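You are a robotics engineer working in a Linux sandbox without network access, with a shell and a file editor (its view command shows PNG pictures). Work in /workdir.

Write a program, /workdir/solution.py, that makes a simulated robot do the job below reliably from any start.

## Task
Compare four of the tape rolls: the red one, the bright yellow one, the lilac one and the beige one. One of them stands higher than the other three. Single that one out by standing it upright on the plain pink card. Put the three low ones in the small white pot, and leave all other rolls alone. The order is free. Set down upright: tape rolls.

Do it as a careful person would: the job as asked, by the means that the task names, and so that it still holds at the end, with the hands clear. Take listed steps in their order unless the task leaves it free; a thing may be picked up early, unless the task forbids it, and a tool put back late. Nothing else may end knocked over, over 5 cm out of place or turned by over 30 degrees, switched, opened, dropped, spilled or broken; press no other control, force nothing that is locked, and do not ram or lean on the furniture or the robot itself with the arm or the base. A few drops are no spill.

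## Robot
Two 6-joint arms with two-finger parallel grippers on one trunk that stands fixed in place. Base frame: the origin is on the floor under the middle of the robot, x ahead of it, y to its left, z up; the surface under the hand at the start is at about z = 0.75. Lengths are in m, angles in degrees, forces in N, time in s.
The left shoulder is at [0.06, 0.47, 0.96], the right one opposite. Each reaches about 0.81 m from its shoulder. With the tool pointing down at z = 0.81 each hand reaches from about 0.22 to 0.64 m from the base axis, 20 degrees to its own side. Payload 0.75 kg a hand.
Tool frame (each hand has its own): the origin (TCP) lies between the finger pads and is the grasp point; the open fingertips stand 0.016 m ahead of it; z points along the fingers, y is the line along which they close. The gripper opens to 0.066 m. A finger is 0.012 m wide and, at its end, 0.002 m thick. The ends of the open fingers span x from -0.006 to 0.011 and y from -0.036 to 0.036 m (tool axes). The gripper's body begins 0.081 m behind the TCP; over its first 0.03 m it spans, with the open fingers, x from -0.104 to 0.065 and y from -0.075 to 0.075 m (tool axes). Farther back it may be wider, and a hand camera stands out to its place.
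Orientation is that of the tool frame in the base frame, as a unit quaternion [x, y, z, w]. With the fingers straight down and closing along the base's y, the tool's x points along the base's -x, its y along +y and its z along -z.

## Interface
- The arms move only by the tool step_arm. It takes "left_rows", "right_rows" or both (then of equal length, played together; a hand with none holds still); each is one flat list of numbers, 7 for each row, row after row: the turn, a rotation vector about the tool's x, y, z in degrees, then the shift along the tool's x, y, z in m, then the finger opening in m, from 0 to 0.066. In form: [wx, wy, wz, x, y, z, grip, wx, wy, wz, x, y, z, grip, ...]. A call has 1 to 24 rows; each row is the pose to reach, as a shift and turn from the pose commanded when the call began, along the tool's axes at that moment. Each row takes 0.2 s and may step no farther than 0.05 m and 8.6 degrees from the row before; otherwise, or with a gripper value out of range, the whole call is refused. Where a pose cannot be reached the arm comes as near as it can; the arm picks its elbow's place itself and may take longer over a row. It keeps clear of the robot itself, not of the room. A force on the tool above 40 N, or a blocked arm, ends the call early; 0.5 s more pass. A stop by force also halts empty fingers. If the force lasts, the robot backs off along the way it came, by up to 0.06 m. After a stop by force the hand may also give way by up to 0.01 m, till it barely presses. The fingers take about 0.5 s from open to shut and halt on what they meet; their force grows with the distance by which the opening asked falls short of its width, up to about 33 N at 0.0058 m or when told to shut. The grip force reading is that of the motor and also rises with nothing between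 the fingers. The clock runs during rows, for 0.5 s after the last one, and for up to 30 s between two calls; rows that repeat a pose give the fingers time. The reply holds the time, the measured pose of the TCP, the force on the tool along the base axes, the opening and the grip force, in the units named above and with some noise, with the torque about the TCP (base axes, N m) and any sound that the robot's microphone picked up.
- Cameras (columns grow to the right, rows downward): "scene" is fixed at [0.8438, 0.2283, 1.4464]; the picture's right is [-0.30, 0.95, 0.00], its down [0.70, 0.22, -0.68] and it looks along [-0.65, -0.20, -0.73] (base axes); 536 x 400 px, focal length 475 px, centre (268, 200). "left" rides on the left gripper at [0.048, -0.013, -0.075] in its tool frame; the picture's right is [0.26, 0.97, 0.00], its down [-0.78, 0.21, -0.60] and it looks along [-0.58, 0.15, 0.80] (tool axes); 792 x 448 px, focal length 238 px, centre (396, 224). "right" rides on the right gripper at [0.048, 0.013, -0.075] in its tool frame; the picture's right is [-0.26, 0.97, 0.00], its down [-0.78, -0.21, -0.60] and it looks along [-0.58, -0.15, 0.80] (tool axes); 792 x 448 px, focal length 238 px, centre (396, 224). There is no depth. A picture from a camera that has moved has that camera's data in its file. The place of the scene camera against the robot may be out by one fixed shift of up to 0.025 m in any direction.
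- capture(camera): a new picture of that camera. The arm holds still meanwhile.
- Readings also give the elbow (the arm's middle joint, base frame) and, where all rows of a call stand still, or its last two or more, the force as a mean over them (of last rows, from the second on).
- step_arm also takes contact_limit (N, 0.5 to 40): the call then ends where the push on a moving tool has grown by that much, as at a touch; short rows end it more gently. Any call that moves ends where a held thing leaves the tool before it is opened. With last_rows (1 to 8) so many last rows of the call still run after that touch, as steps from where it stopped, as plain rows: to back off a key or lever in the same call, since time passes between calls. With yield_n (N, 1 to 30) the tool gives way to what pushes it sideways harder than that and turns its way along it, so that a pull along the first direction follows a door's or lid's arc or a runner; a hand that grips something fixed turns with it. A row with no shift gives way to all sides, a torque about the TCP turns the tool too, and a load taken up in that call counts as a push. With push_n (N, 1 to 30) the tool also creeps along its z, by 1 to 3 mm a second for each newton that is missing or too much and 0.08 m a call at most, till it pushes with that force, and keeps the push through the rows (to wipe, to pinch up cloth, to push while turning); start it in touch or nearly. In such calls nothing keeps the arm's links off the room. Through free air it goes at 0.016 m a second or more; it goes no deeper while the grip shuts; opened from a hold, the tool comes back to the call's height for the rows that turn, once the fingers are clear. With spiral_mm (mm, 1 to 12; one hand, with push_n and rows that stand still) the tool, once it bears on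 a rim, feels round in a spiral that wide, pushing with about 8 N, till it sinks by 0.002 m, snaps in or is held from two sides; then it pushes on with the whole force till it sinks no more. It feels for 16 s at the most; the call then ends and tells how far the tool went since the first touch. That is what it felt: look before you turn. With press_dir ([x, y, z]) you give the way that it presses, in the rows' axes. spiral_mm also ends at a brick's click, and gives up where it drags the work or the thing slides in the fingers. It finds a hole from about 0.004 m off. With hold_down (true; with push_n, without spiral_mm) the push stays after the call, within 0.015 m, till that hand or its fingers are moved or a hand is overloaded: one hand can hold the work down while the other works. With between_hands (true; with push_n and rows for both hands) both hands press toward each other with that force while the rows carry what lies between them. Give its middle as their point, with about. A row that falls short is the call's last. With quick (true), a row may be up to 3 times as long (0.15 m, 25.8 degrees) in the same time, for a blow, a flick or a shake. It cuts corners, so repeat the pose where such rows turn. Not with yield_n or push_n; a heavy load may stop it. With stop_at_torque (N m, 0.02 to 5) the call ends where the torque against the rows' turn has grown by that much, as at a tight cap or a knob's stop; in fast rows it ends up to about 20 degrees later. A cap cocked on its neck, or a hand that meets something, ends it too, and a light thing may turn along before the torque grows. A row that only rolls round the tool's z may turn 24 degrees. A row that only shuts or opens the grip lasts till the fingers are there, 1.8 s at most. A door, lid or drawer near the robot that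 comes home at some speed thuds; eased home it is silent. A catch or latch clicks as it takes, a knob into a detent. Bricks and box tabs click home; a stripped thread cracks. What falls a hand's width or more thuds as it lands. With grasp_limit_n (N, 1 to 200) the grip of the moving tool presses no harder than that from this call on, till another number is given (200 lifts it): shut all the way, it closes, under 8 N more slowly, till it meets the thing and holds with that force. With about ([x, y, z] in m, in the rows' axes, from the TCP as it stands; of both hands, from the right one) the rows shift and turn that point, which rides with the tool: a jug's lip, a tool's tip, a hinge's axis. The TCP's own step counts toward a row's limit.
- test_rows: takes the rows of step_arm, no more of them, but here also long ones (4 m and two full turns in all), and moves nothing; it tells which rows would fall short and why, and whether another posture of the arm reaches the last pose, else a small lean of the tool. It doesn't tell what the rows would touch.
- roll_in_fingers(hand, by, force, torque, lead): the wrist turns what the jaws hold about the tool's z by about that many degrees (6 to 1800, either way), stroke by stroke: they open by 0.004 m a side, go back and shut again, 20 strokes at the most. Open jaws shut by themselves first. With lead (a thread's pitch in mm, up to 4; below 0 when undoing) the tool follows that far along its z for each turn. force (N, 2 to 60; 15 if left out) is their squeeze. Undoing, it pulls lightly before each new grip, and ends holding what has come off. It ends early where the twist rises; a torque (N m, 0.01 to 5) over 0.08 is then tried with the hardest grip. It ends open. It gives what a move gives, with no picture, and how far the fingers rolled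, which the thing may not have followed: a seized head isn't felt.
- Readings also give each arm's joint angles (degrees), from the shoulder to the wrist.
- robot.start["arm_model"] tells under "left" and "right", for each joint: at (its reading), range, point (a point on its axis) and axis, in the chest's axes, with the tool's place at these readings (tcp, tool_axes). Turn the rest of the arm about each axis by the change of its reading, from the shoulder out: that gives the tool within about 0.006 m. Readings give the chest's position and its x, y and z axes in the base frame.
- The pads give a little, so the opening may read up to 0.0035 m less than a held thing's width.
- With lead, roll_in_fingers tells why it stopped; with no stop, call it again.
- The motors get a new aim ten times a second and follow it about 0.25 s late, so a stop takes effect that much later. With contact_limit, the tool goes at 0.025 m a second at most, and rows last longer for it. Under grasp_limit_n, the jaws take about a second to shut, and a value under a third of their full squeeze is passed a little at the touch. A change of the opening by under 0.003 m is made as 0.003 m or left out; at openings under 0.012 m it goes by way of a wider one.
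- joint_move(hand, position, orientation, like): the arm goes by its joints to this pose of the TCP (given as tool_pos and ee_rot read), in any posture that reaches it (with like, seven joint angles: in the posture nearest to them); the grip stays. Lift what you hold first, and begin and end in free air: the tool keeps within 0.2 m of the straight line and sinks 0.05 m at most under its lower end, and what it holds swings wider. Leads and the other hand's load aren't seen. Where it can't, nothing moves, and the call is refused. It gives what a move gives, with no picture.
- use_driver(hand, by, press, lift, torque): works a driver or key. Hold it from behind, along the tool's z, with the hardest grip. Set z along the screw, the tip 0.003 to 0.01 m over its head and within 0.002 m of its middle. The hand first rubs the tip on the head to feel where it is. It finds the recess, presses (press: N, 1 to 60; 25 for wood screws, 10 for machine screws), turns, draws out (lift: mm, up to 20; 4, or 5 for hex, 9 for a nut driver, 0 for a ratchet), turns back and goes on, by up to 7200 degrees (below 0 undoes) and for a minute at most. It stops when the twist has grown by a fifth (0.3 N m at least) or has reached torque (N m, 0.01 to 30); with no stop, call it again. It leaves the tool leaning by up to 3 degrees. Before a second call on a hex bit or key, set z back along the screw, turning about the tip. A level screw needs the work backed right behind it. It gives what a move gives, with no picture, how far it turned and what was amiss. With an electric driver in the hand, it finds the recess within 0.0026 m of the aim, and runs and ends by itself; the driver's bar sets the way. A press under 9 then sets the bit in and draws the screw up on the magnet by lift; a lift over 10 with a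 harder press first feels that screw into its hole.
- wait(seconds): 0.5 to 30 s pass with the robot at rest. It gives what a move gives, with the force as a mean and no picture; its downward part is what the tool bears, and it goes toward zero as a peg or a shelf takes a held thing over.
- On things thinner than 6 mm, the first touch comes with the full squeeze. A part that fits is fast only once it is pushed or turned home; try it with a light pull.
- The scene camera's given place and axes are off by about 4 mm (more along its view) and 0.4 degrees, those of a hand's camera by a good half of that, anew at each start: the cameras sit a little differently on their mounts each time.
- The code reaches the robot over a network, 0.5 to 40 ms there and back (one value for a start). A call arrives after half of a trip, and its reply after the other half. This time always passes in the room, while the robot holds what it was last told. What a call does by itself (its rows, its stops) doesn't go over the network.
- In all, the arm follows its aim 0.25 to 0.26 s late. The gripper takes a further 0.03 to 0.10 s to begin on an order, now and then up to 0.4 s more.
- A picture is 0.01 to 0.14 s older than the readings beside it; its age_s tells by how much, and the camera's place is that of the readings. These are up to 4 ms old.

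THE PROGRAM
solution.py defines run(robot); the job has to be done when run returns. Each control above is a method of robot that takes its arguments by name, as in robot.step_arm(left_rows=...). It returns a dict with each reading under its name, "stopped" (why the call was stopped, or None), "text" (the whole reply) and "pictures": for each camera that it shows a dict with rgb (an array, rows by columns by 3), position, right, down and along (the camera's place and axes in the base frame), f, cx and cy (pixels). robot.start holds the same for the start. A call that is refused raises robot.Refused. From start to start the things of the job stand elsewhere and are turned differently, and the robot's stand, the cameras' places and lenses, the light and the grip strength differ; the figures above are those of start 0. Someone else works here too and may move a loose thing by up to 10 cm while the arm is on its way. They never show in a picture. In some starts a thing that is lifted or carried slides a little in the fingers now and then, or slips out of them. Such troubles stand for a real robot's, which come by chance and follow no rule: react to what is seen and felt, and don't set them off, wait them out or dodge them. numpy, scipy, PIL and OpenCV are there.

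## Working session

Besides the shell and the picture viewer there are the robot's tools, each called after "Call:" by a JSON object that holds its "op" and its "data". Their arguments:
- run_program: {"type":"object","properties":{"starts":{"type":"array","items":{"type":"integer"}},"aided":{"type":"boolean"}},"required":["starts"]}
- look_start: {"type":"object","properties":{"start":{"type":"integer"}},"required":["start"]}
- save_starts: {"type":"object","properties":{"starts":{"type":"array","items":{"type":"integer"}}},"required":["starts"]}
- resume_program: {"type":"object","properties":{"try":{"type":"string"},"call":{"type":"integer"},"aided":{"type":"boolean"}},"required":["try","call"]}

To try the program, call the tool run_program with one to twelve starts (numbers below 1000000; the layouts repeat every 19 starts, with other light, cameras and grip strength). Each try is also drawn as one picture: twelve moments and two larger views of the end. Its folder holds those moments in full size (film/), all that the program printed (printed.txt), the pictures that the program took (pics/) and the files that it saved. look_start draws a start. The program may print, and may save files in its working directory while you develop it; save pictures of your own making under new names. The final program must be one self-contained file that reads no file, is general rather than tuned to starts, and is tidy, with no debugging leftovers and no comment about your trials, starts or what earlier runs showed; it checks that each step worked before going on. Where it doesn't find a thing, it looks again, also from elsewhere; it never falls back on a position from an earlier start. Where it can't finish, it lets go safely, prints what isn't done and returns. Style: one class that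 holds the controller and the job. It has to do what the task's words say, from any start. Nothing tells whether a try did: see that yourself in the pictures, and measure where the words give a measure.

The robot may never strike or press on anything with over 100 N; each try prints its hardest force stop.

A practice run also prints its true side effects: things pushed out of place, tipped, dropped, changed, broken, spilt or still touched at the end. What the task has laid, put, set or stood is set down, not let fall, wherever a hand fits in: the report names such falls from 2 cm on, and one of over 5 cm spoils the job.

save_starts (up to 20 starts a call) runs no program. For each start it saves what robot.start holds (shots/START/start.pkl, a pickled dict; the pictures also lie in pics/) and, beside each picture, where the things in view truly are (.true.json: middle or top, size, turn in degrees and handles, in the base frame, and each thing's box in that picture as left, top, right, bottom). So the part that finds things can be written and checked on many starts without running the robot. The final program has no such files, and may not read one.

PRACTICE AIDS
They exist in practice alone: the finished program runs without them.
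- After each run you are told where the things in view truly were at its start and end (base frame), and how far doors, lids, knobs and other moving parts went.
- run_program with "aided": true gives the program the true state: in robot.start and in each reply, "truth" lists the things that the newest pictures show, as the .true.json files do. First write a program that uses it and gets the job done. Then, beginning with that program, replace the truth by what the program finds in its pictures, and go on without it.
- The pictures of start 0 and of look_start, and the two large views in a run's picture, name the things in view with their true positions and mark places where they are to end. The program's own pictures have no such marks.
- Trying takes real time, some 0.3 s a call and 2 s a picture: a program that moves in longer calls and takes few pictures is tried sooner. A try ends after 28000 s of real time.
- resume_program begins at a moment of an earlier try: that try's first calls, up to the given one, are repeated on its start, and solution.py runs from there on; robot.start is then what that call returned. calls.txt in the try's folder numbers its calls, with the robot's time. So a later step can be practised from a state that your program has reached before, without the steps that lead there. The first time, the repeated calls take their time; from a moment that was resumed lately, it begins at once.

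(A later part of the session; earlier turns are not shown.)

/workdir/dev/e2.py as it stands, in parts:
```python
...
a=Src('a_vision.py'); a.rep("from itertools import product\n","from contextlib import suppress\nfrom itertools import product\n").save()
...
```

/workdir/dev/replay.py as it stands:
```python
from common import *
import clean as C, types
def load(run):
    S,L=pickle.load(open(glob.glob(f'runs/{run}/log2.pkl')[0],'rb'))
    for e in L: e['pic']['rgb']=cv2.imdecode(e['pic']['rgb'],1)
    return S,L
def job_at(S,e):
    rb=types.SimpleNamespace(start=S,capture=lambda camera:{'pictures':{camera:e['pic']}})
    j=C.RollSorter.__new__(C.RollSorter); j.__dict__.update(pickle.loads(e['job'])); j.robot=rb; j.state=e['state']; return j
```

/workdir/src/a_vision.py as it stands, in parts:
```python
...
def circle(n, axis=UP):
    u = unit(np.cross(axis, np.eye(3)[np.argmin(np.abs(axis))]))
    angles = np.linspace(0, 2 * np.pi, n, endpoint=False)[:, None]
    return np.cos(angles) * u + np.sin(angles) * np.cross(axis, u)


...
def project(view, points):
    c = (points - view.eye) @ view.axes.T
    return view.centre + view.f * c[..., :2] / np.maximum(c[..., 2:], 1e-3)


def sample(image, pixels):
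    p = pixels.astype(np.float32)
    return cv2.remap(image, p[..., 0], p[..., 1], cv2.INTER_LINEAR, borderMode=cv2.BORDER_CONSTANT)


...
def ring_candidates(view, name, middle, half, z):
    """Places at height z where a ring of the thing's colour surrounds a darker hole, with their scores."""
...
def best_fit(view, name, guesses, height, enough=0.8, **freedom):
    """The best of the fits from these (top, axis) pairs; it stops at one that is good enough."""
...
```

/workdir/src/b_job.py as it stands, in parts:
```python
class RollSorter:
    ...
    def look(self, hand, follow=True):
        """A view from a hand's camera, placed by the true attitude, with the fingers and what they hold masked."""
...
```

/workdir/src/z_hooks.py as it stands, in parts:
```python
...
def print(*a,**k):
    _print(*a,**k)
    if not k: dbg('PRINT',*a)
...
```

Call:
{"op": "run_program", "data": {"starts": [1013,1014,1015,1016,1017,1018,1019,1020,1021,1022,1023,1024]}}

```text
start 1013: the program ran to its end; ended at 200 s after 163 calls; force stops 0; side effects: none; picture: runs/022_start1013/film.png
truly, at the start (base frame, m): wide map tape roll middle [0.335, 0.028, 0.772], turned 113.0 degrees; pink journalling card middle [0.431, 0.12, 0.75], turned -177.0 degrees; spare red tape roll middle [0.388, 0.251, 0.757], turned -77.0 degrees; spare lilac tape roll middle [0.465, -0.289, 0.757], turned -30.0 degrees; spare mustard tape roll middle [0.337, -0.093, 0.757], turned 157.0 degrees; small white pot middle [0.543, -0.088, 0.785], turned 15.0 degrees; curl of backing paper middle [0.666, 0.112, 0.753], its own corners [[0.695, 0.122, 0.75], [0.647, 0.085, 0.75], [0.647, 0.085, 0.756], [0.695, 0.122, 0.756]], 77% lying open; pen cap middle [0.599, 0.39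, 0.756], turned -88.0 degrees
truly, at the end (base frame, m): wide map tape roll middle [0.432, 0.119, 0.773], turned 127.0 degrees; pink journalling card middle [0.431, 0.12, 0.75], turned -177.0 degrees; spare red tape roll middle [0.55, -0.088, 0.791], turned -174.0 degrees; white cup top [0.543, -0.088, 0.754], turned 14.0 degrees; spare mustard tape roll middle [0.546, -0.091, 0.776], turned 143.0 degrees; pen cap middle [0.599, 0.39, 0.756], turned -88.0 degrees; small white pot middle [0.543, -0.088, 0.785], turned 14.0 degrees; double-sided tape roll middle [0.638, -0.288, 0.754], turned 177.0 degrees
truly, parts that move: bead page marker turns from -100 (shut) to 100 (open) degrees: 0.4 at the start, 0.4 to 0.4 on the way, 0.4 at the end; bead page marker turns from -100 (shut) to 100 (open) degrees: 0.4 at the start, 0.4 to 0.4 on the way, 0.4 at the end; bead page marker turns from -100 (shut) to 100 (open) degrees: 0.4 at the start, 0.4 to 0.4 on the way, 0.4 at the end; squared page turns from 0 (shut) to 180 (open) degrees: 180 at the start, 180 to 180 on the way, 180 at the end; journal front cover turns from 0 (shut) to 180 (open) degrees: 180 at the start, 180 to 180 on the way, 180 at the end; checked page turns from 0 (shut) to 180 (open) degrees: -0 at the start, -0 to -0 on the way, -0 at the end; tea-stained page turns from 0 (shut) to 180 (open) degrees: -0 at the start, -0 to -0 on the way, -0 at the end; blue page turns from 0 (shut) to 180 (open) degrees: -0 at the start, -0 to -0 on the way, -0 at the end
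Heights in mm: lilac 14, red 14, yellow 15, beige 44

start 1014: the program ran to its end; ended at 187 s after 168 calls; force stops 0; side effects: none; picture: runs/022_start1014/film.png
truly, at the start (base frame, m): wide map tape roll middle [0.335, 0.047, 0.772], turned 88.0 degrees; pink journalling card middle [0.475, -0.017, 0.75], turned -23.0 degrees; spare red tape roll middle [0.332, 0.201, 0.757], turned 6.0 degrees; white cup top [0.354, -0.039, 0.754], turned -167.0 degrees; spare lilac tape roll middle [0.462, -0.265, 0.757], turned -27.0 degrees; spare mustard tape roll middle [0.386, -0.22, 0.757], turned -160.0 degrees; small white pot middle [0.354, -0.039, 0.785], turned -167.0 degrees; double-sided tape roll middle [0.588, -0.338, 0.754], turned 177.0 degrees; small kraft tape roll middle [0.66, -0.223, 0.756], turned -168.0 degrees
truly, at the end (base frame, m): wide map tape roll middle [0.474, -0.018, 0.773], turned 36.0 degrees; pink journalling card middle [0.475, -0.017, 0.75], turned -23.0 degrees; spare red tape roll middle [0.359, -0.038, 0.791], turned -12.0 degrees; spare lilac tape roll middle [0.358, -0.041, 0.776], turned 12.0 degrees; small white pot middle [0.354, -0.039, 0.785], turned -167.0 degrees; double-sided tape roll middle [0.588, -0.338, 0.754], turned 177.0 degrees
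truly, parts that move: bead page marker turns from -100 (shut) to 100 (open) degrees: 0.4 at the start, 0.4 to 0.4 on the way, 0.4 at the end; bead page marker turns from -100 (shut) to 100 (open) degrees: 0.4 at the start, 0.4 to 0.4 on the way, 0.4 at the end; bead page marker turns from -100 (shut) to 100 (open) degrees: 0.4 at the start, 0.4 to 0.4 on the way, 0.4 at the end; squared page turns from 0 (shut) to 180 (open) degrees: 180 at the start, 180 to 180 on the way, 180 at the end; journal front cover turns from 0 (shut) to 180 (open) degrees: 180 at the start, 180 to 180 on the way, 180 at the end; checked page turns from 0 (shut) to 180 (open) degrees: -0 at the start, -0 to -0 on the way, -0 at the end; tea-stained page turns from 0 (shut) to 180 (open) degrees: -0 at the start, -0 to -0 on the way, -0 at the end; blue page turns from 0 (shut) to 180 (open) degrees: -0 at the start, -0 to -0 on the way, -0 at the end
Heights in mm: lilac 14, red 15, yellow 16, beige 44
Trouble with the beige roll: the right hand no longer gets to the beige.
Trouble with the beige roll: the beige is not where it was.

start 1015: the program ran to its end; ended at 178 s after 156 calls; force stops 0; side effects: none; picture: runs/022_start1015/film.png
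truly, at the start (base frame, m): wide map tape roll middle [0.461, -0.05, 0.772], turned -79.0 degrees; pink journalling card middle [0.439, 0.129, 0.75], turned -8.0 degrees; spare red tape roll middle [0.324, 0.216, 0.757], turned 37.0 degrees; white cup top [0.469, -0.174, 0.754], turned -134.0 degrees; spare lilac tape roll middle [0.318, -0.203, 0.757], turned 152.0 degrees; spare mustard tape roll middle [0.334, -0.136, 0.757], turned 2.0 degrees; small white pot middle [0.469, -0.174, 0.785], turned -134.0 degrees; curl of backing paper middle [0.616, 0.062, 0.753], its own corners [[0.645, 0.072, 0.75], [0.597, 0.035, 0.75], [0.597, 0.035, 0.756], [0.645, 0.072, 0.756]], 77% lying open; pen cap middle [0.549, 0.34, 0.756], turned -88.0 degrees; bead page marker middle [0.642, -0.021, 0.755], turned to 0.4 degrees (shut -100.0, open 100.0); bead page marker middle [0.643, -0.038, 0.755], turned to 0.4 degrees (shut -100.0, open 100.0); black journal pen middle [0.547, 0.394, 0.755], turned -88.0 degrees
truly, at the end (base frame, m): wide map tape roll middle [0.438, 0.128, 0.773], turned -62.0 degrees; pink journalling card middle [0.44, 0.128, 0.75], turned -8.0 degrees; spare red tape roll middle [0.47, -0.177, 0.791], turned -3.0 degrees; white cup top [0.468, -0.174, 0.754], turned -134.0 degrees; spare lilac tape roll middle [0.472, -0.176, 0.761], turned 142.0 degrees; spare mustard tape roll middle [0.468, -0.179, 0.776], turned -15.0 degrees; small white pot middle [0.468, -0.174, 0.785], turned -134.0 degrees; pen cap middle [0.549, 0.34, 0.756], turned -88.0 degrees; black journal pen middle [0.547, 0.394, 0.755], turned -88.0 degrees; double-sided tape roll middle [0.588, -0.338, 0.754], turned 177.0 degrees; meadow sticker photo middle [0.616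, 0.423, 0.751], turned -90.0 degrees; beach sticker photo middle [0.616, 0.507, 0.751], turned -90.0 degrees
truly, parts that move: bead page marker turns from -100 (shut) to 100 (open) degrees: 0.4 at the start, 0.4 to 0.4 on the way, 0.4 at the end; bead page marker turns from -100 (shut) to 100 (open) degrees: 0.4 at the start, 0.4 to 0.4 on the way, 0.4 at the end; bead page marker turns from -100 (shut) to 100 (open) degrees: 0.4 at the start, 0.4 to 0.4 on the way, 0.4 at the end; squared page turns from 0 (shut) to 180 (open) degrees: 180 at the start, 180 to 180 on the way, 180 at the end; journal front cover turns from 0 (shut) to 180 (open) degrees: 180 at the start, 180 to 180 on the way, 180 at the end; blue page turns from 0 (shut) to 180 (open) degrees: -0 at the start, -0 to -0 on the way, -0 at the end; checked page turns from 0 (shut) to 180 (open) degrees: -0 at the start, -0 to -0 on the way, -0 at the end; tea-stained page turns from 0 (shut) to 180 (open) degrees: -0 at the start, -0 to -0 on the way, -0 at the end
Heights in mm: red 15, lilac 15, yellow 16, beige 44

start 1016: the program ran to its end; ended at 164 s after 139 calls; force stops 0; side effects: none; picture: runs/022_start1016/film.png
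truly, at the start (base frame, m): wide map tape roll middle [0.385, 0.079, 0.772], turned -129.0 degrees; pink journalling card middle [0.548, 0.086, 0.75], turned -86.0 degrees; spare red tape roll middle [0.481, 0.18, 0.757], turned 171.0 degrees; white cup top [0.496, -0.078, 0.754], turned -30.0 degrees; spare lilac tape roll middle [0.472, -0.175, 0.757], turned -99.0 degrees; spare mustard tape roll middle [0.326, -0.007, 0.757], turned 91.0 degrees; small white pot middle [0.496, -0.078, 0.785], turned -30.0 degrees
truly, at the end (base frame, m): wide map tape roll middle [0.549, 0.084, 0.773], turned -119.0 degrees; pink journalling card middle [0.549, 0.085, 0.75], turned -86.0 degrees; spare red tape roll middle [0.501, -0.083, 0.791], turned 125.0 degrees; white cup top [0.496, -0.078, 0.754], turned -30.0 degrees; spare lilac tape roll middle [0.497, -0.074, 0.761], turned -108.0 degrees; spare mustard tape roll middle [0.501, -0.077, 0.776], turned 79.0 degrees; pen cap middle [0.599, 0.39, 0.756], turned -88.0 degrees; black journal pen middle [0.597, 0.444, 0.755], turned -88.0 degrees; small white pot middle [0.496, -0.078, 0.785], turned -30.0 degrees; double-sided tape roll middle [0.638, -0.288, 0.754], turned 177.0 degrees
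truly, parts that move: bead page marker turns from -100 (shut) to 100 (open) degrees: 0.4 at the start, 0.4 to 0.4 on the way, 0.4 at the end; bead page marker turns from -100 (shut) to 100 (open) degrees: 0.4 at the start, 0.4 to 0.4 on the way, 0.4 at the end; bead page marker turns from -100 (shut) to 100 (open) degrees: 0.4 at the start, 0.4 to 0.4 on the way, 0.4 at the end; squared page turns from 0 (shut) to 180 (open) degrees: 180 at the start, 180 to 180 on the way, 180 at the end; journal front cover turns from 0 (shut) to 180 (open) degrees: 180 at the start, 180 to 180 on the way, 180 at the end; checked page turns from 0 (shut) to 180 (open) degrees: -0 at the start, -0 to -0 on the way, -0 at the end; tea-stained page turns from 0 (shut) to 180 (open) degrees: -0 at the start, -0 to -0 on the way, -0 at the end; blue page turns from 0 (shut) to 180 (open) degrees: -0 at the start, -0 to -0 on the way, -0 at the end
Heights in mm: lilac 14, red 15, yellow 15, beige 44

start 1017: the program ran to its end; ended at 134 s after 145 calls; force stops 0; side effects: none; picture: runs/022_start1017/film.png
truly, at the start (base frame, m): wide map tape roll middle [0.226, 0.055, 0.772], turned 94.0 degrees; pink journalling card middle [0.415, 0.179, 0.75], turned 167.0 degrees; spare red tape roll middle [0.26, 0.17, 0.757], turned 41.0 degrees; white cup top [0.397, 0.004, 0.754], turned 65.0 degrees; spare lilac tape roll middle [0.317, -0.167, 0.757], turned -112.0 degrees; spare mustard tape roll middle [0.31, -0.031, 0.757], turned -80.0 degrees; small white pot middle [0.397, 0.004, 0.785], turned 65.0 degrees; double-sided tape roll middle [0.538, -0.288, 0.754], turned 177.0 degrees; small kraft tape roll middle [0.61, -0.173, 0.756], turned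 -168.0 degrees; pen cap middle [0.499, 0.39, 0.756], turned -88.0 degrees; curl of backing paper middle [0.566, 0.112, 0.753], its own corners [[0.595, 0.122, 0.75], [0.547, 0.085, 0.75], [0.547, 0.085, 0.756], [0.595, 0.122, 0.756]], 77% lying open; playground photo middle [0.611, -0.258, 0.751], its own corners [[0.549, -0.23, 0.751], [0.563, -0.306, 0.751], [0.673, -0.285, 0.751], [0.659, -0.21, 0.751]], 100% lying open; botanical book page middle [0.608, -0.278, 0.75], its own corners [[0.52, -0.24, 0.75], [0.555, -0.358, 0.75], [0.697, -0.316, 0.75], [0.662, -0.198, 0.75]], 100% lying open; black journal pen middle [0.497, 0.444, 0.755], turned -88.0 degrees; black tape roll middle [0.669, -0.167, 0.756], turned 145.0 degrees; navy tape roll middle [0.665, -0.244, 0.757], turned -74.0 degrees
truly, at the end (base frame, m): wide map tape roll middle [0.416, 0.18, 0.773], turned 133.0 degrees; pink journalling card middle [0.415, 0.179, 0.75], turned 167.0 degrees; spare lilac tape roll middle [0.404, 0.004, 0.791], turned -103.0 degrees; spare mustard tape roll middle [0.401, 0.002, 0.776], turned -67.0 degrees; pen cap middle [0.499, 0.39, 0.756], turned -88.0 degrees; black journal pen middle [0.497, 0.444, 0.755], turned -88.0 degrees; double-sided tape roll middle [0.538, -0.288, 0.754], turned 177.0 degrees; meadow sticker photo middle [0.566, 0.473, 0.751], turned -90.0 degrees; botanical book page middle [0.608, -0.278, 0.75], its own corners [[0.52, -0.24, 0.75], [0.555, -0.358, 0.75], [0.697, -0.316, 0.75], [0.662, -0.198, 0.75]], 100% lying open; playground photo middle [0.611, -0.258, 0.751], its own corners [[0.549, -0.23, 0.751], [0.563, -0.306, 0.751], [0.673, -0.285, 0.751], [0.659, -0.21, 0.751]], 100% lying open; small white pot middle [0.397, 0.004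, 0.785], turned 65.0 degrees; poem page middle [0.635, -0.356, 0.751], its own corners [[0.583, -0.245, 0.751], [0.516, -0.385, 0.75], [0.687, -0.465, 0.763], [0.755, -0.328, 0.75]], 100% lying open
truly, parts that move: bead page marker turns from -100 (shut) to 100 (open) degrees: 0.4 at the start, 0.4 to 0.4 on the way, 0.4 at the end; bead page marker turns from -100 (shut) to 100 (open) degrees: 0.4 at the start, 0.4 to 0.4 on the way, 0.4 at the end; bead page marker turns from -100 (shut) to 100 (open) degrees: 0.4 at the start, 0.4 to 0.4 on the way, 0.4 at the end; squared page turns from 0 (shut) to 180 (open) degrees: 180 at the start, 180 to 180 on the way, 180 at the end; journal front cover turns from 0 (shut) to 180 (open) degrees: 180 at the start, 180 to 180 on the way, 180 at the end; checked page turns from 0 (shut) to 180 (open) degrees: -0 at the start, -0 to -0 on the way, -0 at the end; tea-stained page turns from 0 (shut) to 180 (open) degrees: -0 at the start, -0 to -0 on the way, -0 at the end; blue page turns from 0 (shut) to 180 (open) degrees: -0 at the start, -0 to -0 on the way, -0 at the end
Heights in mm: lilac 15, red 15, yellow 15, beige 44

start 1018: the program ran to its end; ended at 162 s after 141 calls; force stops 0; side effects: none; picture: runs/022_start1018/film.png
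truly, at the start (base frame, m): wide map tape roll middle [0.271, 0.151, 0.772], turned 60.0 degrees; pink journalling card middle [0.498, 0.108, 0.75], turned -97.0 degrees; spare red tape roll middle [0.422, 0.202, 0.757], turned 141.0 degrees; white cup top [0.471, -0.088, 0.754], turned -7.0 degrees; spare lilac tape roll middle [0.45, -0.259, 0.757], turned 5.0 degrees; spare mustard tape roll middle [0.35, -0.034, 0.757], turned -16.0 degrees; small white pot middle [0.471, -0.088, 0.785], turned -7.0 degrees; curl of backing paper middle [0.616, 0.112, 0.753], its own corners [[0.645, 0.122, 0.75], [0.597, 0.085, 0.75], [0.597, 0.085, 0.756], [0.645, 0.122, 0.756]], 77% lying open; double-sided tape roll middle [0.588, -0.288, 0.754], turned 177.0 degrees; small kraft tape roll middle [0.66, -0.173, 0.756], turned -168.0 degrees; pen cap middle [0.549, 0.39, 0.756], turned -88.0 degrees; bead page marker middle [0.642, 0.029, 0.755], turned to 0.4 degrees (shut -100.0, open 100.0); bead page marker middle [0.643, 0.013, 0.755], turned to 0.4 degrees (shut -100.0, open 100.0); playground photo middle [0.661, -0.258, 0.751], its own corners [[0.599, -0.23, 0.751], [0.613, -0.306, 0.751], [0.723, -0.285, 0.751], [0.709, -0.21, 0.751]], 100% lying open; botanical book page middle [0.658, -0.278, 0.75], its own corners [[0.57, -0.24, 0.75], [0.605, -0.358, 0.75], [0.747, -0.316, 0.75], [0.712, -0.198, 0.75]], 100% lying open
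truly, at the end (base frame, m): wide map tape roll middle [0.5, 0.11, 0.773], turned 78.0 degrees; pink journalling card middle [0.498, 0.108, 0.75], turned -97.0 degrees; spare red tape roll middle [0.476, -0.092, 0.791], turned 113.0 degrees; white cup top [0.471, -0.088, 0.754], turned -7.0 degrees; spare lilac tape roll middle [0.475, -0.088, 0.761], turned 5.0 degrees; pen cap middle [0.549, 0.39, 0.756], turned -88.0 degrees; black journal pen middle [0.547, 0.444, 0.755], turned -88.0 degrees; small white pot middle [0.471, -0.088, 0.785], turned -7.0 degrees; double-sided tape roll middle [0.588, -0.288, 0.754], turned 177.0 degrees; meadow sticker photo middle [0.616, 0.473, 0.751], turned -90.0 degrees
truly, parts that move: bead page marker turns from -100 (shut) to 100 (open) degrees: 0.4 at the start, 0.4 to 0.4 on the way, 0.4 at the end; bead page marker turns from -100 (shut) to 100 (open) degrees: 0.4 at the start, 0.4 to 0.4 on the way, 0.4 at the end; bead page marker turns from -100 (shut) to 100 (open) degrees: 0.4 at the start, 0.4 to 0.4 on the way, 0.4 at the end; squared page turns from 0 (shut) to 180 (open) degrees: 180 at the start, 180 to 180 on the way, 180 at the end; journal front cover turns from 0 (shut) to 180 (open) degrees: 180 at the start, 180 to 180 on the way, 180 at the end; checked page turns from 0 (shut) to 180 (open) degrees: -0 at the start, -0 to -0 on the way, -0 at the end; tea-stained page turns from 0 (shut) to 180 (open) degrees: -0 at the start, -0 to -0 on the way, -0 at the end; blue page turns from 0 (shut) to 180 (open) degrees: -0 at the start, -0 to -0 on the way, -0 at the end
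Heights in mm: red 15, lilac 15, yellow 15, beige 44

start 1019: the program ran to its end; ended at 150 s after 137 calls; force stops 0; side effects: none; picture: runs/022_start1019/film.png
truly, at the start (base frame, m): wide map tape roll middle [0.291, 0.105, 0.772], turned 105.0 degrees; pink journalling card middle [0.488, 0.225, 0.75], turned -17.0 degrees; spare red tape roll middle [0.371, 0.234, 0.757], turned -154.0 degrees; white cup top [0.455, 0.017, 0.754], turned -113.0 degrees; spare lilac tape roll middle [0.373, -0.257, 0.757], turned -92.0 degrees; spare mustard tape roll middle [0.333, -0.071, 0.757], turned 83.0 degrees; small white pot middle [0.455, 0.017, 0.785], turned -113.0 degrees
truly, at the end (base frame, m): wide map tape roll middle [0.489, 0.224, 0.773], turned 134.0 degrees; pink journalling card middle [0.489, 0.225, 0.75], turned -17.0 degrees; white cup top [0.455, 0.017, 0.754], turned -113.0 degrees; spare lilac tape roll middle [0.459, 0.021, 0.791], turned -61.0 degrees; pen cap middle [0.549, 0.44, 0.756], turned -88.0 degrees; black journal pen middle [0.547, 0.494, 0.755], turned -88.0 degrees; double-sided tape roll middle [0.588, -0.238, 0.754], turned 177.0 degrees; small white pot middle [0.455, 0.017, 0.785], turned -113.0 degrees
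truly, parts that move: bead page marker turns from -100 (shut) to 100 (open) degrees: 0.4 at the start, 0.4 to 0.4 on the way, 0.4 at the end; bead page marker turns from -100 (shut) to 100 (open) degrees: 0.4 at the start, 0.4 to 0.4 on the way, 0.4 at the end; squared page turns from 0 (shut) to 180 (open) degrees: 180 at the start, 180 to 180 on the way, 180 at the end; journal front cover turns from 0 (shut) to 180 (open) degrees: 180 at the start, 180 to 180 on the way, 180 at the end; checked page turns from 0 (shut) to 180 (open) degrees: -0 at the start, -0 to -0 on the way, -0 at the end; tea-stained page turns from 0 (shut) to 180 (open) degrees: -0 at the start, -0 to -0 on the way, -0 at the end; blue page turns from 0 (shut) to 180 (open) degrees: -0 at the start, -0 to -0 on the way, -0 at the end
Heights in mm: lilac 14, red 15, yellow 15, beige 44

start 1020: the program ran to its end; ended at 179 s after 166 calls; force stops 0; side effects: none; picture: runs/022_start1020/film.png
truly, at the start (base frame, m): wide map tape roll middle [0.378, 0.043, 0.772], turned -2.0 degrees; pink journalling card middle [0.413, 0.179, 0.75], turned 157.0 degrees; spare red tape roll middle [0.297, 0.179, 0.757], turned -57.0 degrees; spare lilac tape roll middle [0.385, -0.141, 0.757], turned 70.0 degrees; spare mustard tape roll middle [0.294, -0.145, 0.757], turned -140.0 degrees; small white pot middle [0.477, 0.055, 0.785], turned -127.0 degrees; double-sided tape roll middle [0.588, -0.238, 0.754], turned 177.0 degrees; curl of backing paper middle [0.616, 0.162, 0.753], its own corners [[0.645, 0.172, 0.75], [0.597, 0.135, 0.75], [0.597, 0.135, 0.756], [0.645, 0.172, 0.756]], 77% lying open; pen cap middle [0.549, 0.44, 0.756], turned -88.0 degrees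; small kraft tape roll middle [0.66, -0.123, 0.756], turned -168.0 degrees; bead page marker middle [0.643, 0.062, 0.755], turned to 0.4 degrees (shut -100.0, open 100.0); bead page marker middle [0.642, 0.079, 0.755], turned to 0.4 degrees (shut -100.0, open 100.0); playground photo middle [0.661, -0.208, 0.751], its own corners [[0.599, -0.181, 0.751], [0.613, -0.256, 0.751], [0.723, -0.235, 0.751], [0.709, -0.16, 0.751]], 100% lying open; botanical book page middle [0.658, -0.228, 0.75], its own corners [[0.57, -0.19, 0.75], [0.605, -0.308, 0.75], [0.747, -0.266, 0.75], [0.712, -0.148, 0.75]], 100% lying open
truly, at the end (base frame, m): wide map tape roll middle [0.413, 0.18, 0.773], turned 12.0 degrees; pink journalling card middle [0.413, 0.178, 0.75], turned 157.0 degrees; spare lilac tape roll middle [0.482, 0.057, 0.791], turned 111.0 degrees; spare mustard tape roll middle [0.481, 0.055, 0.776], turned -110.0 degrees; pen cap middle [0.549, 0.44, 0.756], turned -88.0 degrees; black journal pen middle [0.547, 0.494, 0.755], turned -88.0 degrees; double-sided tape roll middle [0.588, -0.238, 0.754], turned 177.0 degrees; small white pot middle [0.477, 0.055, 0.785], turned -126.0 degrees
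truly, parts that move: bead page marker turns from -100 (shut) to 100 (open) degrees: 0.4 at the start, 0.4 to 0.4 on the way, 0.4 at the end; bead page marker turns from -100 (shut) to 100 (open) degrees: 0.4 at the start, 0.4 to 0.4 on the way, 0.4 at the end; squared page turns from 0 (shut) to 180 (open) degrees: 180 at the start, 180 to 180 on the way, 180 at the end; journal front cover turns from 0 (shut) to 180 (open) degrees: 180 at the start, 180 to 180 on the way, 180 at the end; checked page turns from 0 (shut) to 180 (open) degrees: -0 at the start, -0 to -0 on the way, -0 at the end; tea-stained page turns from 0 (shut) to 180 (open) degrees: -0 at the start, -0 to -0 on the way, -0 at the end; blue page turns from 0 (shut) to 180 (open) degrees: -0 at the start, -0 to -0 on the way, -0 at the end
Heights in mm: lilac 15, red 15, yellow 16, beige 45

start 1021: the program ran to its end; ended at 167 s after 152 calls; force stops 0; side effects: none; picture: runs/022_start1021/film.png
truly, at the start (base frame, m): wide map tape roll middle [0.284, -0.045, 0.772], turned -69.0 degrees; pink journalling card middle [0.395, 0.093, 0.75], turned -122.0 degrees; spare red tape roll middle [0.338, 0.187, 0.757], turned -27.0 degrees; white cup top [0.419, -0.057, 0.754], turned -171.0 degrees; spare lilac tape roll middle [0.321, -0.2, 0.757], turned 18.0 degrees; spare mustard tape roll middle [0.349, -0.134, 0.757], turned -82.0 degrees; small white pot middle [0.419, -0.057, 0.785], turned -171.0 degrees; curl of backing paper middle [0.566, 0.112, 0.753], its own corners [[0.595, 0.122, 0.75], [0.547, 0.085, 0.75], [0.547, 0.085, 0.756], [0.595, 0.122, 0.756]], 77% lying open; bead page marker middle [0.592, 0.029, 0.755], turned to 0.4 degrees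 (shut -100.0, open 100.0); bead page marker middle [0.593, 0.013, 0.755], turned to 0.4 degrees (shut -100.0, open 100.0); double-sided tape roll middle [0.538, -0.288, 0.754], turned 177.0 degrees; small kraft tape roll middle [0.61, -0.173, 0.756], turned -168.0 degrees; playground photo middle [0.611, -0.258, 0.751], its own corners [[0.549, -0.23, 0.751], [0.563, -0.306, 0.751], [0.673, -0.285, 0.751], [0.659, -0.21, 0.751]], 100% lying open; botanical book page middle [0.608, -0.278, 0.75], its own corners [[0.52, -0.24, 0.75], [0.555, -0.358, 0.75], [0.697, -0.316, 0.75], [0.662, -0.198, 0.75]], 100% lying open
truly, at the end (base frame, m): wide map tape roll middle [0.398, 0.093, 0.773], turned -53.0 degrees; pink journalling card middle [0.396, 0.092, 0.75], turned -122.0 degrees; spare red tape roll middle [0.423, -0.06, 0.791], turned -77.0 degrees; white cup top [0.419, -0.057, 0.754], turned -171.0 degrees; spare lilac tape roll middle [0.422, -0.057, 0.761], turned 18.0 degrees; spare mustard tape roll middle [0.421, -0.057, 0.776], turned -91.0 degrees; double-sided tape roll middle [0.538, -0.288, 0.754], turned 177.0 degrees; small white pot middle [0.419, -0.057, 0.785], turned -171.0 degrees; botanical book page middle [0.608, -0.278, 0.75], its own corners [[0.52, -0.24, 0.75], [0.555, -0.358, 0.75], [0.697, -0.316, 0.75], [0.662, -0.198, 0.75]], 100% lying open; playground photo middle [0.611, -0.258, 0.751], its own corners [[0.549, -0.23, 0.751], [0.563, -0.306, 0.751], [0.673, -0.285, 0.751], [0.659, -0.21, 0.751]], 100% lying open; poem page middle [0.635, -0.356, 0.751], its own corners [[0.583, -0.245, 0.751], [0.516, -0.385, 0.75], [0.687, -0.465, 0.763], [0.755, -0.328, 0.75]], 100% lying open
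truly, parts that move: bead page marker turns from -100 (shut) to 100 (open) degrees: 0.4 at the start, 0.4 to 0.4 on the way, 0.4 at the end; bead page marker turns from -100 (shut) to 100 (open) degrees: 0.4 at the start, 0.4 to 0.4 on the way, 0.4 at the end; bead page marker turns from -100 (shut) to 100 (open) degrees: 0.4 at the start, 0.4 to 0.4 on the way, 0.4 at the end; squared page turns from 0 (shut) to 180 (open) degrees: 180 at the start, 180 to 180 on the way, 180 at the end; journal front cover turns from 0 (shut) to 180 (open) degrees: 180 at the start, 180 to 180 on the way, 180 at the end; checked page turns from 0 (shut) to 180 (open) degrees: -0 at the start, -0 to -0 on the way, -0 at the end; tea-stained page turns from 0 (shut) to 180 (open) degrees: -0 at the start, -0 to -0 on the way, -0 at the end; blue page turns from 0 (shut) to 180 (open) degrees: -0 at the start, -0 to -0 on the way, -0 at the end
Heights in mm: red 14, lilac 15, yellow 15, beige 44

start 1022: the program ran to its end; ended at 169 s after 145 calls; force stops 0; side effects: none; picture: runs/022_start1022/film.png
truly, at the start (base frame, m): wide map tape roll middle [0.326, 0.057, 0.772], turned 60.0 degrees; pink journalling card middle [0.475, 0.072, 0.75], turned -72.0 degrees; spare red tape roll middle [0.417, 0.222, 0.757], turned 31.0 degrees; white cup top [0.499, -0.052, 0.754], turned -171.0 degrees; spare lilac tape roll middle [0.357, -0.247, 0.757], turned 33.0 degrees; spare mustard tape roll middle [0.369, -0.029, 0.757], turned -91.0 degrees; small white pot middle [0.499, -0.052, 0.785], turned -171.0 degrees; curl of backing paper middle [0.616, 0.112, 0.753], its own corners [[0.645, 0.122, 0.75], [0.597, 0.085, 0.75], [0.597, 0.085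, 0.756], [0.645, 0.122, 0.756]], 77% lying open; pen cap middle [0.549, 0.39, 0.756], turned -88.0 degrees; double-sided tape roll middle [0.588, -0.288, 0.754], turned 177.0 degrees; bead page marker middle [0.642, 0.029, 0.755], turned to 0.4 degrees (shut -100.0, open 100.0); bead page marker middle [0.643, 0.012, 0.755], turned to 0.4 degrees (shut -100.0, open 100.0); black journal pen middle [0.547, 0.444, 0.755], turned -88.0 degrees; small kraft tape roll middle [0.66, -0.173, 0.756], turned -168.0 degrees; playground photo middle [0.661, -0.258, 0.751], its own corners [[0.599, -0.231, 0.751], [0.613, -0.306, 0.751], [0.723, -0.285, 0.751], [0.709, -0.21, 0.751]], 100% lying open; botanical book page middle [0.658, -0.278, 0.75], its own corners [[0.57, -0.24, 0.75], [0.605, -0.358, 0.75], [0.747, -0.316, 0.75], [0.712, -0.198, 0.75]], 100% lying open
truly, at the end (base frame, m): wide map tape roll middle [0.476, 0.07, 0.773], turned 75.0 degrees; pink journalling card middle [0.475, 0.072, 0.75], turned -72.0 degrees; spare red tape roll middle [0.504, -0.055, 0.791], turned -13.0 degrees; white cup top [0.499, -0.052, 0.754], turned -171.0 degrees; spare lilac tape roll middle [0.502, -0.051, 0.761], turned 37.0 degrees; spare mustard tape roll middle [0.504, -0.051, 0.776], turned -103.0 degrees; pen cap middle [0.549, 0.39, 0.756], turned -88.0 degrees; black journal pen middle [0.547, 0.444, 0.755], turned -88.0 degrees; double-sided tape roll middle [0.588, -0.288, 0.754], turned 177.0 degrees; small white pot middle [0.499, -0.052, 0.785], turned -171.0 degrees; meadow sticker photo middle [0.616, 0.473, 0.751], turned -90.0 degrees
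truly, parts that move: bead page marker turns from -100 (shut) to 100 (open) degrees: 0.4 at the start, 0.4 to 0.4 on the way, 0.4 at the end; bead page marker turns from -100 (shut) to 100 (open) degrees: 0.4 at the start, 0.4 to 0.4 on the way, 0.4 at the end; bead page marker turns from -100 (shut) to 100 (open) degrees: 0.4 at the start, 0.4 to 0.4 on the way, 0.4 at the end; squared page turns from 0 (shut) to 180 (open) degrees: 180 at the start, 180 to 180 on the way, 180 at the end; journal front cover turns from 0 (shut) to 180 (open) degrees: 180 at the start, 180 to 180 on the way, 180 at the end; checked page turns from 0 (shut) to 180 (open) degrees: -0 at the start, -0 to -0 on the way, -0 at the end; tea-stained page turns from 0 (shut) to 180 (open) degrees: -0 at the start, -0 to -0 on the way, -0 at the end; blue page turns from 0 (shut) to 180 (open) degrees: -0 at the start, -0 to -0 on the way, -0 at the end
Heights in mm: red 15, lilac 15, yellow 15, beige 45

start 1023: the program ran to its end; ended at 188 s after 160 calls; force stops 0; side effects: none; picture: runs/022_start1023/film.png
truly, at the start (base frame, m): wide map tape roll middle [0.513, -0.043, 0.772], turned -78.0 degrees; pink journalling card middle [0.498, 0.083, 0.75], turned 63.0 degrees; spare red tape roll middle [0.483, 0.233, 0.757], turned -117.0 degrees; white cup top [0.505, -0.151, 0.754], turned 19.0 degrees; spare lilac tape roll middle [0.401, -0.259, 0.757], turned 166.0 degrees; spare mustard tape roll middle [0.374, -0.086, 0.757], turned 44.0 degrees; small white pot middle [0.505, -0.151, 0.785], turned 19.0 degrees; double-sided tape roll middle [0.638, -0.288, 0.754], turned 177.0 degrees; small kraft tape roll middle [0.71, -0.174, 0.756],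 turned -168.0 degrees; playground photo middle [0.711, -0.258, 0.751], its own corners [[0.649, -0.231, 0.751], [0.663, -0.306, 0.751], [0.773, -0.285, 0.751], [0.759, -0.21, 0.751]], 100% lying open; botanical book page middle [0.708, -0.278, 0.75], its own corners [[0.62, -0.24, 0.75], [0.655, -0.358, 0.75], [0.797, -0.316, 0.75], [0.762, -0.198, 0.75]], 100% lying open
truly, at the end (base frame, m): wide map tape roll middle [0.499, 0.083, 0.773], turned -88.0 degrees; pink journalling card middle [0.498, 0.083, 0.75], turned 63.0 degrees; spare red tape roll middle [0.509, -0.153, 0.791], turned -171.0 degrees; white cup top [0.505, -0.151, 0.754], turned 19.0 degrees; spare lilac tape roll middle [0.506, -0.148, 0.761], turned 163.0 degrees; spare mustard tape roll middle [0.507, -0.151, 0.776], turned 31.0 degrees; small white pot middle [0.505, -0.151, 0.785], turned 19.0 degrees; double-sided tape roll middle [0.638, -0.288, 0.754], turned 177.0 degrees
truly, parts that move: bead page marker turns from -100 (shut) to 100 (open) degrees: 0.4 at the start, 0.4 to 0.4 on the way, 0.4 at the end; blue page turns from 0 (shut) to 180 (open) degrees: -0 at the start, -0 to -0 on the way, -0 at the end; tea-stained page turns from 0 (shut) to 180 (open) degrees: -0 at the start, -0 to -0 on the way, -0 at the end; bead page marker turns from -100 (shut) to 100 (open) degrees: 0.4 at the start, 0.4 to 0.4 on the way, 0.4 at the end; bead page marker turns from -100 (shut) to 100 (open) degrees: 0.4 at the start, 0.4 to 0.4 on the way, 0.4 at the end; squared page turns from 0 (shut) to 180 (open) degrees: 180 at the start, 180 to 180 on the way, 180 at the end; journal front cover turns from 0 (shut) to 180 (open) degrees: 180 at the start, 180 to 180 on the way,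 180 at the end; checked page turns from 0 (shut) to 180 (open) degrees: -0 at the start, -0 to -0 on the way, -0 at the end
Heights in mm: red 14, lilac 15, yellow 16, beige 44

start 1024: the program ran to its end; ended at 162 s after 139 calls; force stops 0; side effects: none; picture: runs/022_start1024/film.png
truly, at the start (base frame, m): wide map tape roll middle [0.337, 0.102, 0.772], turned -112.0 degrees; pink journalling card middle [0.455, 0.01, 0.75], turned -85.0 degrees; spare red tape roll middle [0.473, 0.195, 0.757], turned 112.0 degrees; white cup top [0.475, -0.107, 0.754], turned -6.0 degrees; spare lilac tape roll middle [0.311, -0.303, 0.757], turned -15.0 degrees; spare mustard tape roll middle [0.361, -0.102, 0.757], turned 163.0 degrees; small white pot middle [0.475, -0.107, 0.785], turned -6.0 degrees; double-sided tape roll middle [0.588, -0.288, 0.754], turned 177.0 degrees; curl of backing paper middle [0.616, 0.112, 0.753], its own corners [[0.645, 0.122, 0.75], [0.597, 0.085, 0.75], [0.597, 0.085, 0.756], [0.645, 0.122, 0.756]], 77% lying open; small kraft tape roll middle [0.66, -0.173, 0.756], turned -168.0 degrees; playground photo middle [0.661, -0.258, 0.751], its own corners [[0.599, -0.231, 0.751], [0.613, -0.306, 0.751], [0.723, -0.285, 0.751], [0.709, -0.21, 0.751]], 100% lying open; botanical book page middle [0.658, -0.278, 0.75], its own corners [[0.57, -0.24, 0.75], [0.605, -0.358, 0.75], [0.747, -0.316, 0.75], [0.712, -0.198, 0.75]], 100% lying open; bead page marker middle [0.642, 0.029, 0.755], turned to 0.4 degrees (shut -100.0, open 100.0); bead page marker middle [0.643, 0.012, 0.755], turned to 0.4 degrees (shut -100.0, open 100.0)
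truly, at the end (base frame, m): wide map tape roll middle [0.453, 0.013, 0.773], turned -114.0 degrees; pink journalling card middle [0.455, 0.009, 0.75], turned -86.0 degrees; spare red tape roll middle [0.477, -0.11, 0.791], turned 67.0 degrees; white cup top [0.475, -0.107, 0.754], turned -6.0 degrees; spare lilac tape roll middle [0.473, -0.11, 0.761], turned 7.0 degrees; spare mustard tape roll middle [0.475, -0.11, 0.776], turned 159.0 degrees; small white pot middle [0.475, -0.107, 0.785], turned -6.0 degrees; double-sided tape roll middle [0.588, -0.288, 0.754], turned 177.0 degrees
truly, parts that move: bead page marker turns from -100 (shut) to 100 (open) degrees: 0.4 at the start, 0.4 to 0.4 on the way, 0.4 at the end; bead page marker turns from -100 (shut) to 100 (open) degrees: 0.4 at the start, 0.4 to 0.4 on the way, 0.4 at the end; checked page turns from 0 (shut) to 180 (open) degrees: -0 at the start, -0 to -0 on the way, -0 at the end; tea-stained page turns from 0 (shut) to 180 (open) degrees: -0 at the start, -0 to -0 on the way, -0 at the end; blue page turns from 0 (shut) to 180 (open) degrees: -0 at the start, -0 to -0 on the way, -0 at the end; squared page turns from 0 (shut) to 180 (open) degrees: 180 at the start, 180 to 180 on the way, 180 at the end; journal front cover turns from 0 (shut) to 180 (open) degrees: 180 at the start, 180 to 180 on the way, 180 at the end; bead page marker turns from -100 (shut) to 100 (open) degrees: 0.4 at the start, 0.4 to 0.4 on the way, 0.4 at the end
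Heights in mm: lilac 14, red 15, yellow 16, beige 45
```

```bash
cd /workdir && grep -n "BRING beige card 0" -A42 runs/022_start1014/dbg.txt | sed 's/  */ /g;s/\[ /[/g' | cut -c1-165; grep -c "None" runs/02[12]_start*/dbg.txt | tr '\n' ' '; grep -h SOUND runs/02[12]_start*/dbg.txt | sort | uniq -c | head
```

```text
150:=== BRING beige card 0
151-left t 109.5 goal [0.3428 0.0296 0.9702] err [-0.8 -1.2 2.3] [-0.2 -0.3 0.1] F [12.9, -20.1, 1.6] w 0.0659 elb 63.0 
152-PLAN beige right lean 20 side -1.0 card [0.476 -0.008 0.75 ] cpu 3.32
153-right t 115.5 goal [0.3418 0.0301 0.8959] err [-0.8 -0.8 -1.3] [-0.3 0. -0.3] F [-12.7, -25.1, -3.9] w 0.0655 elb 45.7 
154- PIC 34 right call 102
155- find beige [0.3394 0.0416 0.795 ] h 0.0443 match 0.92 seen 1.00 col 1.00 skew [3.8 1.2 -0.4] cpu 0.09
156-right t 117.8 goal [0.3282 0.0553 0.8415] err [-0.3 -0.3 0.6] [0. -0. 0.1] F [2.1, 2.4, 4.7] w 0.0275 elb 66.1 
157- PIC 35 right call 104
158- find beige [0.3859 0.0207 0.7927] h 0.0443 match 0.96 seen 1.00 col 0.99 skew [2.6 0.5 3.2] cpu 0.28
159-right t 119.9 goal [0.3796 0.0113 0.896 ] err [-0.8 0. -1.2] [-0.1 0.2 0.4] F [-14.4, -22.0, -3.6] w 0.0655 elb 47.7 
160- PIC 36 right call 106
161- find beige [0.3863 0.0197 0.7951] h 0.0443 match 0.87 seen 1.00 col 1.00 skew [3.7 0.4 4.2] cpu 0.08
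162-PRINT Trouble with the beige roll: the right hand no longer gets to the beige.
163-=== BRING beige card 1
164-GRIP right 0.066 -> 0.0655 t 120.8 
165-right t 121.8 goal [0.3788 0.0113 0.9209] err [0.8 0.3 -1.6] [0.1 0.7 0.1] F [-13.8, -22.1, -4.5] w 0.0655 elb 42.4 
166-right t 123.5 goal [0.4574 -0.0286 0.896 ] err [0.5 -0.1 -3.7] [0.1 0.5 0.1] F [-1.5, -1.4, 3.8] w 0.0655 elb 45.8 
167- PIC 37 right call 110
168- find card [0.478 -0.02 0.75 ] h 0.0000 match 1.00 seen 1.00 col 1.00 skew [3.6 -0.4 4.2] cpu 0.04
169-right t 125.4 goal [0.3803 0.0105 0.896 ] err [-0.2 -0.2 -5.7] [-0.3 0.8 0.2] F [-9.7, -15.7, -3.4] w 0.0655 elb 46.8 
170- PIC 38 right call 112
171- find beige [0.3864 0.0197 0.7951] h 0.0443 match 0.91 seen 1.00 col 1.00 skew [3.9 0.4 4.3] cpu 0.07
172-right t 127.1 goal [0.3637 -0.045 0.9667] err [-0.6 1.2 1. ] [0.1 0.4 0.5] F [12.4, 19.2, 1.0] w 0.0655 elb 61.3 
173-PLAN beige left lean 10 side 1.0 spot [0.31 0.07 0.75] cpu 4.06
174-left t 132.9 goal [0.3841 0.0228 0.8959] err [-0. 1. -1.3] [0.3 0. 0.4] F [-15.7, 20.9, -3.3] w 0.0659 elb 54.6 
175- PIC 39 left call 121
176- find beige None skew [0.5 -4.7 -1.1] cpu 0.18
177-PRINT Trouble with the beige roll: the beige is not where it was.
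178-=== BRING beige card 2
179-GRIP left 0.066 -> 0.0659 t 133.9 
180-left t 134.8 goal [0.3841 0.0236 0.9205] err [-0.2 0.1 -3.4] [0.5 0.5 -0.1] F [0.1, 1.1, -7.6] w 0.0659 elb 50.4 
181-left t 136.4 goal [0.453 0.0093 0.896 ] err [0.9 2.8 -0.5] [0.6 0.4 0.3] F [-17.9, 18.8, -1.6] w 0.0659 elb 48.3 
182- PIC 40 left call 125
183- find card [0.48 -0.01 0.75] h 0.0000 match 1.00 seen 1.00 col 1.00 skew [1. -4.7 -0.9] cpu 0.04
184-left t 138.1 goal [0.3841 0.0228 0.8959] err [1. -0.5 1.3] [0. -0.3 0.1] F [11.0, -13.6, -2.8] w 0.0659 elb 54.1 
185- PIC 41 left call 127
186- find beige [0.3859 0.0331 0.7996] h 0.0443 match 0.94 seen 1.00 col 0.86 skew [0.5 -4.8 -0.9] cpu 0.08
187-PLAN beige left lean 4 side -1.0 spot [0.3 0.05 0.75] cpu 0.06
188-left t 139.5 goal [0.3838 0.0359 0.8959] err [0.1 -0.8 0.2] [-0.4 -0.2 0.4] F [15.0, -19.3, -0.7] w 0.0659 elb 59.8 
189- PIC 42 left call 129
190- find beige [0.3853 0.0327 0.7996] h 0.0443 match 0.97 seen 1.00 col 0.67 skew [0.5 -4.9 -1. ] cpu 0.14
191-left t 141.1 goal [0.4007 0.0413 0.8455] err [0.1 -1.4 3.4] [-0.1 -0.4 -0. ] F [1.2, -3.4, 5.2] w 0.0279 elb 61.1 
192- PIC 43 left call 131
runs/021_start1007/dbg.txt:0 runs/021_start1008/dbg.txt:0 runs/021_start1009/dbg.txt:0 runs/021_start1010/dbg.txt:0 runs/021_start1011/dbg.txt:0 runs/021_start1012/dbg.txt:0 runs/022_start1013/dbg.txt:4 runs/022_start1014/dbg.txt:1 runs/022_start1015/dbg.txt:0 runs/022_start1016/dbg.txt:0 runs/022_start1017/dbg.txt:0 runs/022_start1018/dbg.txt:0 runs/022_start1019/dbg.txt:0 runs/022_start1020/dbg.txt:0 runs/022_start1021/dbg.txt:0 runs/022_start1022/dbg.txt:0 runs/022_start1023/dbg.txt:0 runs/022_start1024/dbg.txt:0 
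```

View /workdir/runs/022_start1014/film.png

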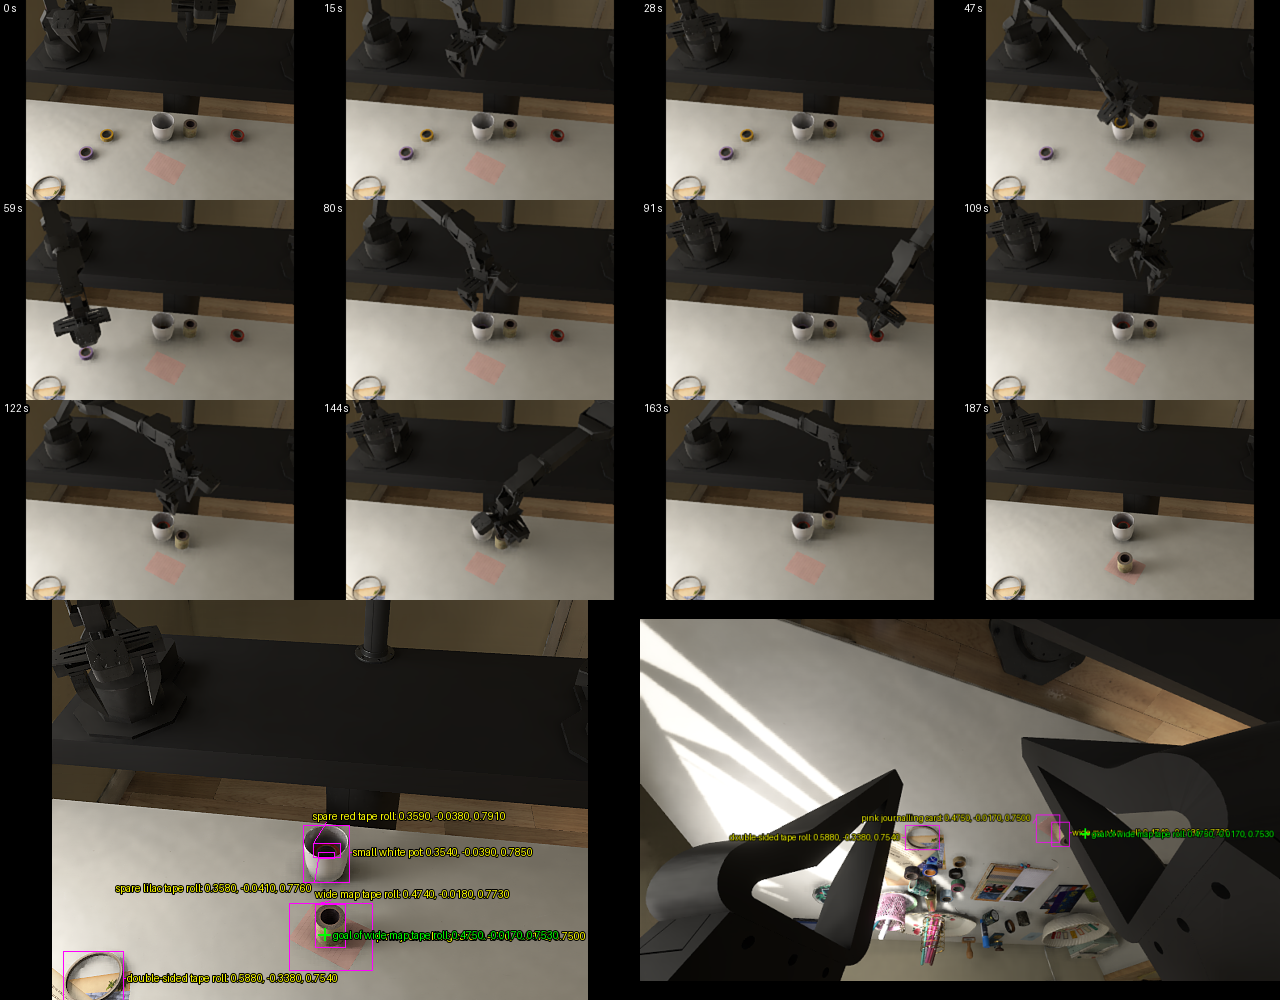

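```bash
cd /workdir && grep -n -B2 "None" runs/022_start1013/dbg.txt | sed 's/  */ /g;s/\[ /[/g' | cut -c1-150; cat > dev/c1.py <<'EOF'
from replay import *
import sys
S,L=load('022_start1014')
tiles=[]
for i in (39,41,42,36):
    e=L[i]; j=job_at(S,e); v=j.look(e['cam'])
    top=j.things['beige'].top
    c=C.ring_candidates(v,'beige',top[:2],0.13,C.TABLE+j.heights['beige'])
    t=C.best_fit(v,'beige',[(top+s,C.UP) for s in [0,*(0.006*C.circle(6)),*(0.012*C.circle(6))]],j.heights['beige'],tilt=0.01,floor=0.002)
    px=C.project(v,t.top+0.018*C.circle(32))[None]; rgb=C.sample(v.rgb,px)[0]
    log=np.log(rgb/v.level+0.03); ch=log[:,0]-log[:,1]+1j*(log[:,2]-log[:,1])
    print(i,e['cam'],[(p.round(3),round(float(s),2)) for p,s in c],'match %.2f col %.2f'%(t.match,t.colour),'level',round(v.level),'rgb',np.median(rgb,0).round(),'hue',np.percentile(np.angle(ch,deg=True),[10,50,90]).round(),'sat',np.percentile(abs(ch),[10,50,90]).round(3))
    tiles.append(e['pic']['rgb'])
im=np.vstack([np.hstack(tiles[:2]),np.hstack(tiles[2:])])
cv2.imwrite('pics/a.png',cv2.resize(im[...,::-1],None,fx=0.75,fy=0.75,interpolation=cv2.INTER_AREA))
EOF
python3 dev/c1.py
```

```text
1- PIC 0 scene call 3
2- find red [0.3851 0.2516 0.765 ] h 0.0150 match 0.67 seen 1.00 col 1.00 cpu 0.17
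3: find yellow None cpu 0.18
--
18-left t 17.9 goal [0.2785 0.3394 1.0099] err [-1.4 0.5 1.3] [0.2 -0.2 0.1] F [2.6, -3.2, -8.9] w 0.066 elb 121.3 
19- PIC 4 scene call 14
20: find yellow None cpu 0.61
--
75-right t 66.2 goal [0.5319 -0.0974 0.896 ] err [0.1 -1. -2.5] [-0.2 0.2 0.1] F [0.1, -1.8, -8.0] w 0.0655 elb 52.7 
76- PIC 18 right call 53
77: find pot None skew [-0.5 0.1 0.7] cpu 0.51
--
81-right t 74.3 goal [0.5331 -0.0974 0.896 ] err [-0.7 0.8 1.8] [0.3 0. -0.1] F [-18.7, -14.8, -2.8] w 0.0655 elb 52.3 
82- PIC 20 right call 58
83: find pot None skew [-0.5 0.1 0.7] cpu 0.68
39 left [(array([0.38, 0.03, 0.79]), 0.52)] match 0.97 col 0.56 level 146 rgb [65. 65. 60.] hue [-94. -85. -78.] sat [0.08 0.09 0.13]
41 left [(array([0.39, 0.03, 0.79]), 0.64)] match 0.94 col 0.86 level 155 rgb [70. 69. 62.] hue [-86. -80. -74.] sat [0.08 0.09 0.12]
42 left [(array([0.38, 0.03, 0.79]), 0.56)] match 0.97 col 0.67 level 143 rgb [65. 65. 59.] hue [-90. -83. -77.] sat [0.07 0.08 0.12]
36 right [(array([0.39, 0.02, 0.79]), 0.92), (array([0.36, 0.01, 0.79]), 0.61), (array([0.28, 0.15, 0.79]), 0.52)] match 0.85 col 1.00 level 102 rgb [54. 49. 45.] hue [-57. -44. -32.] sat [0.11 0.14 0.21]
```

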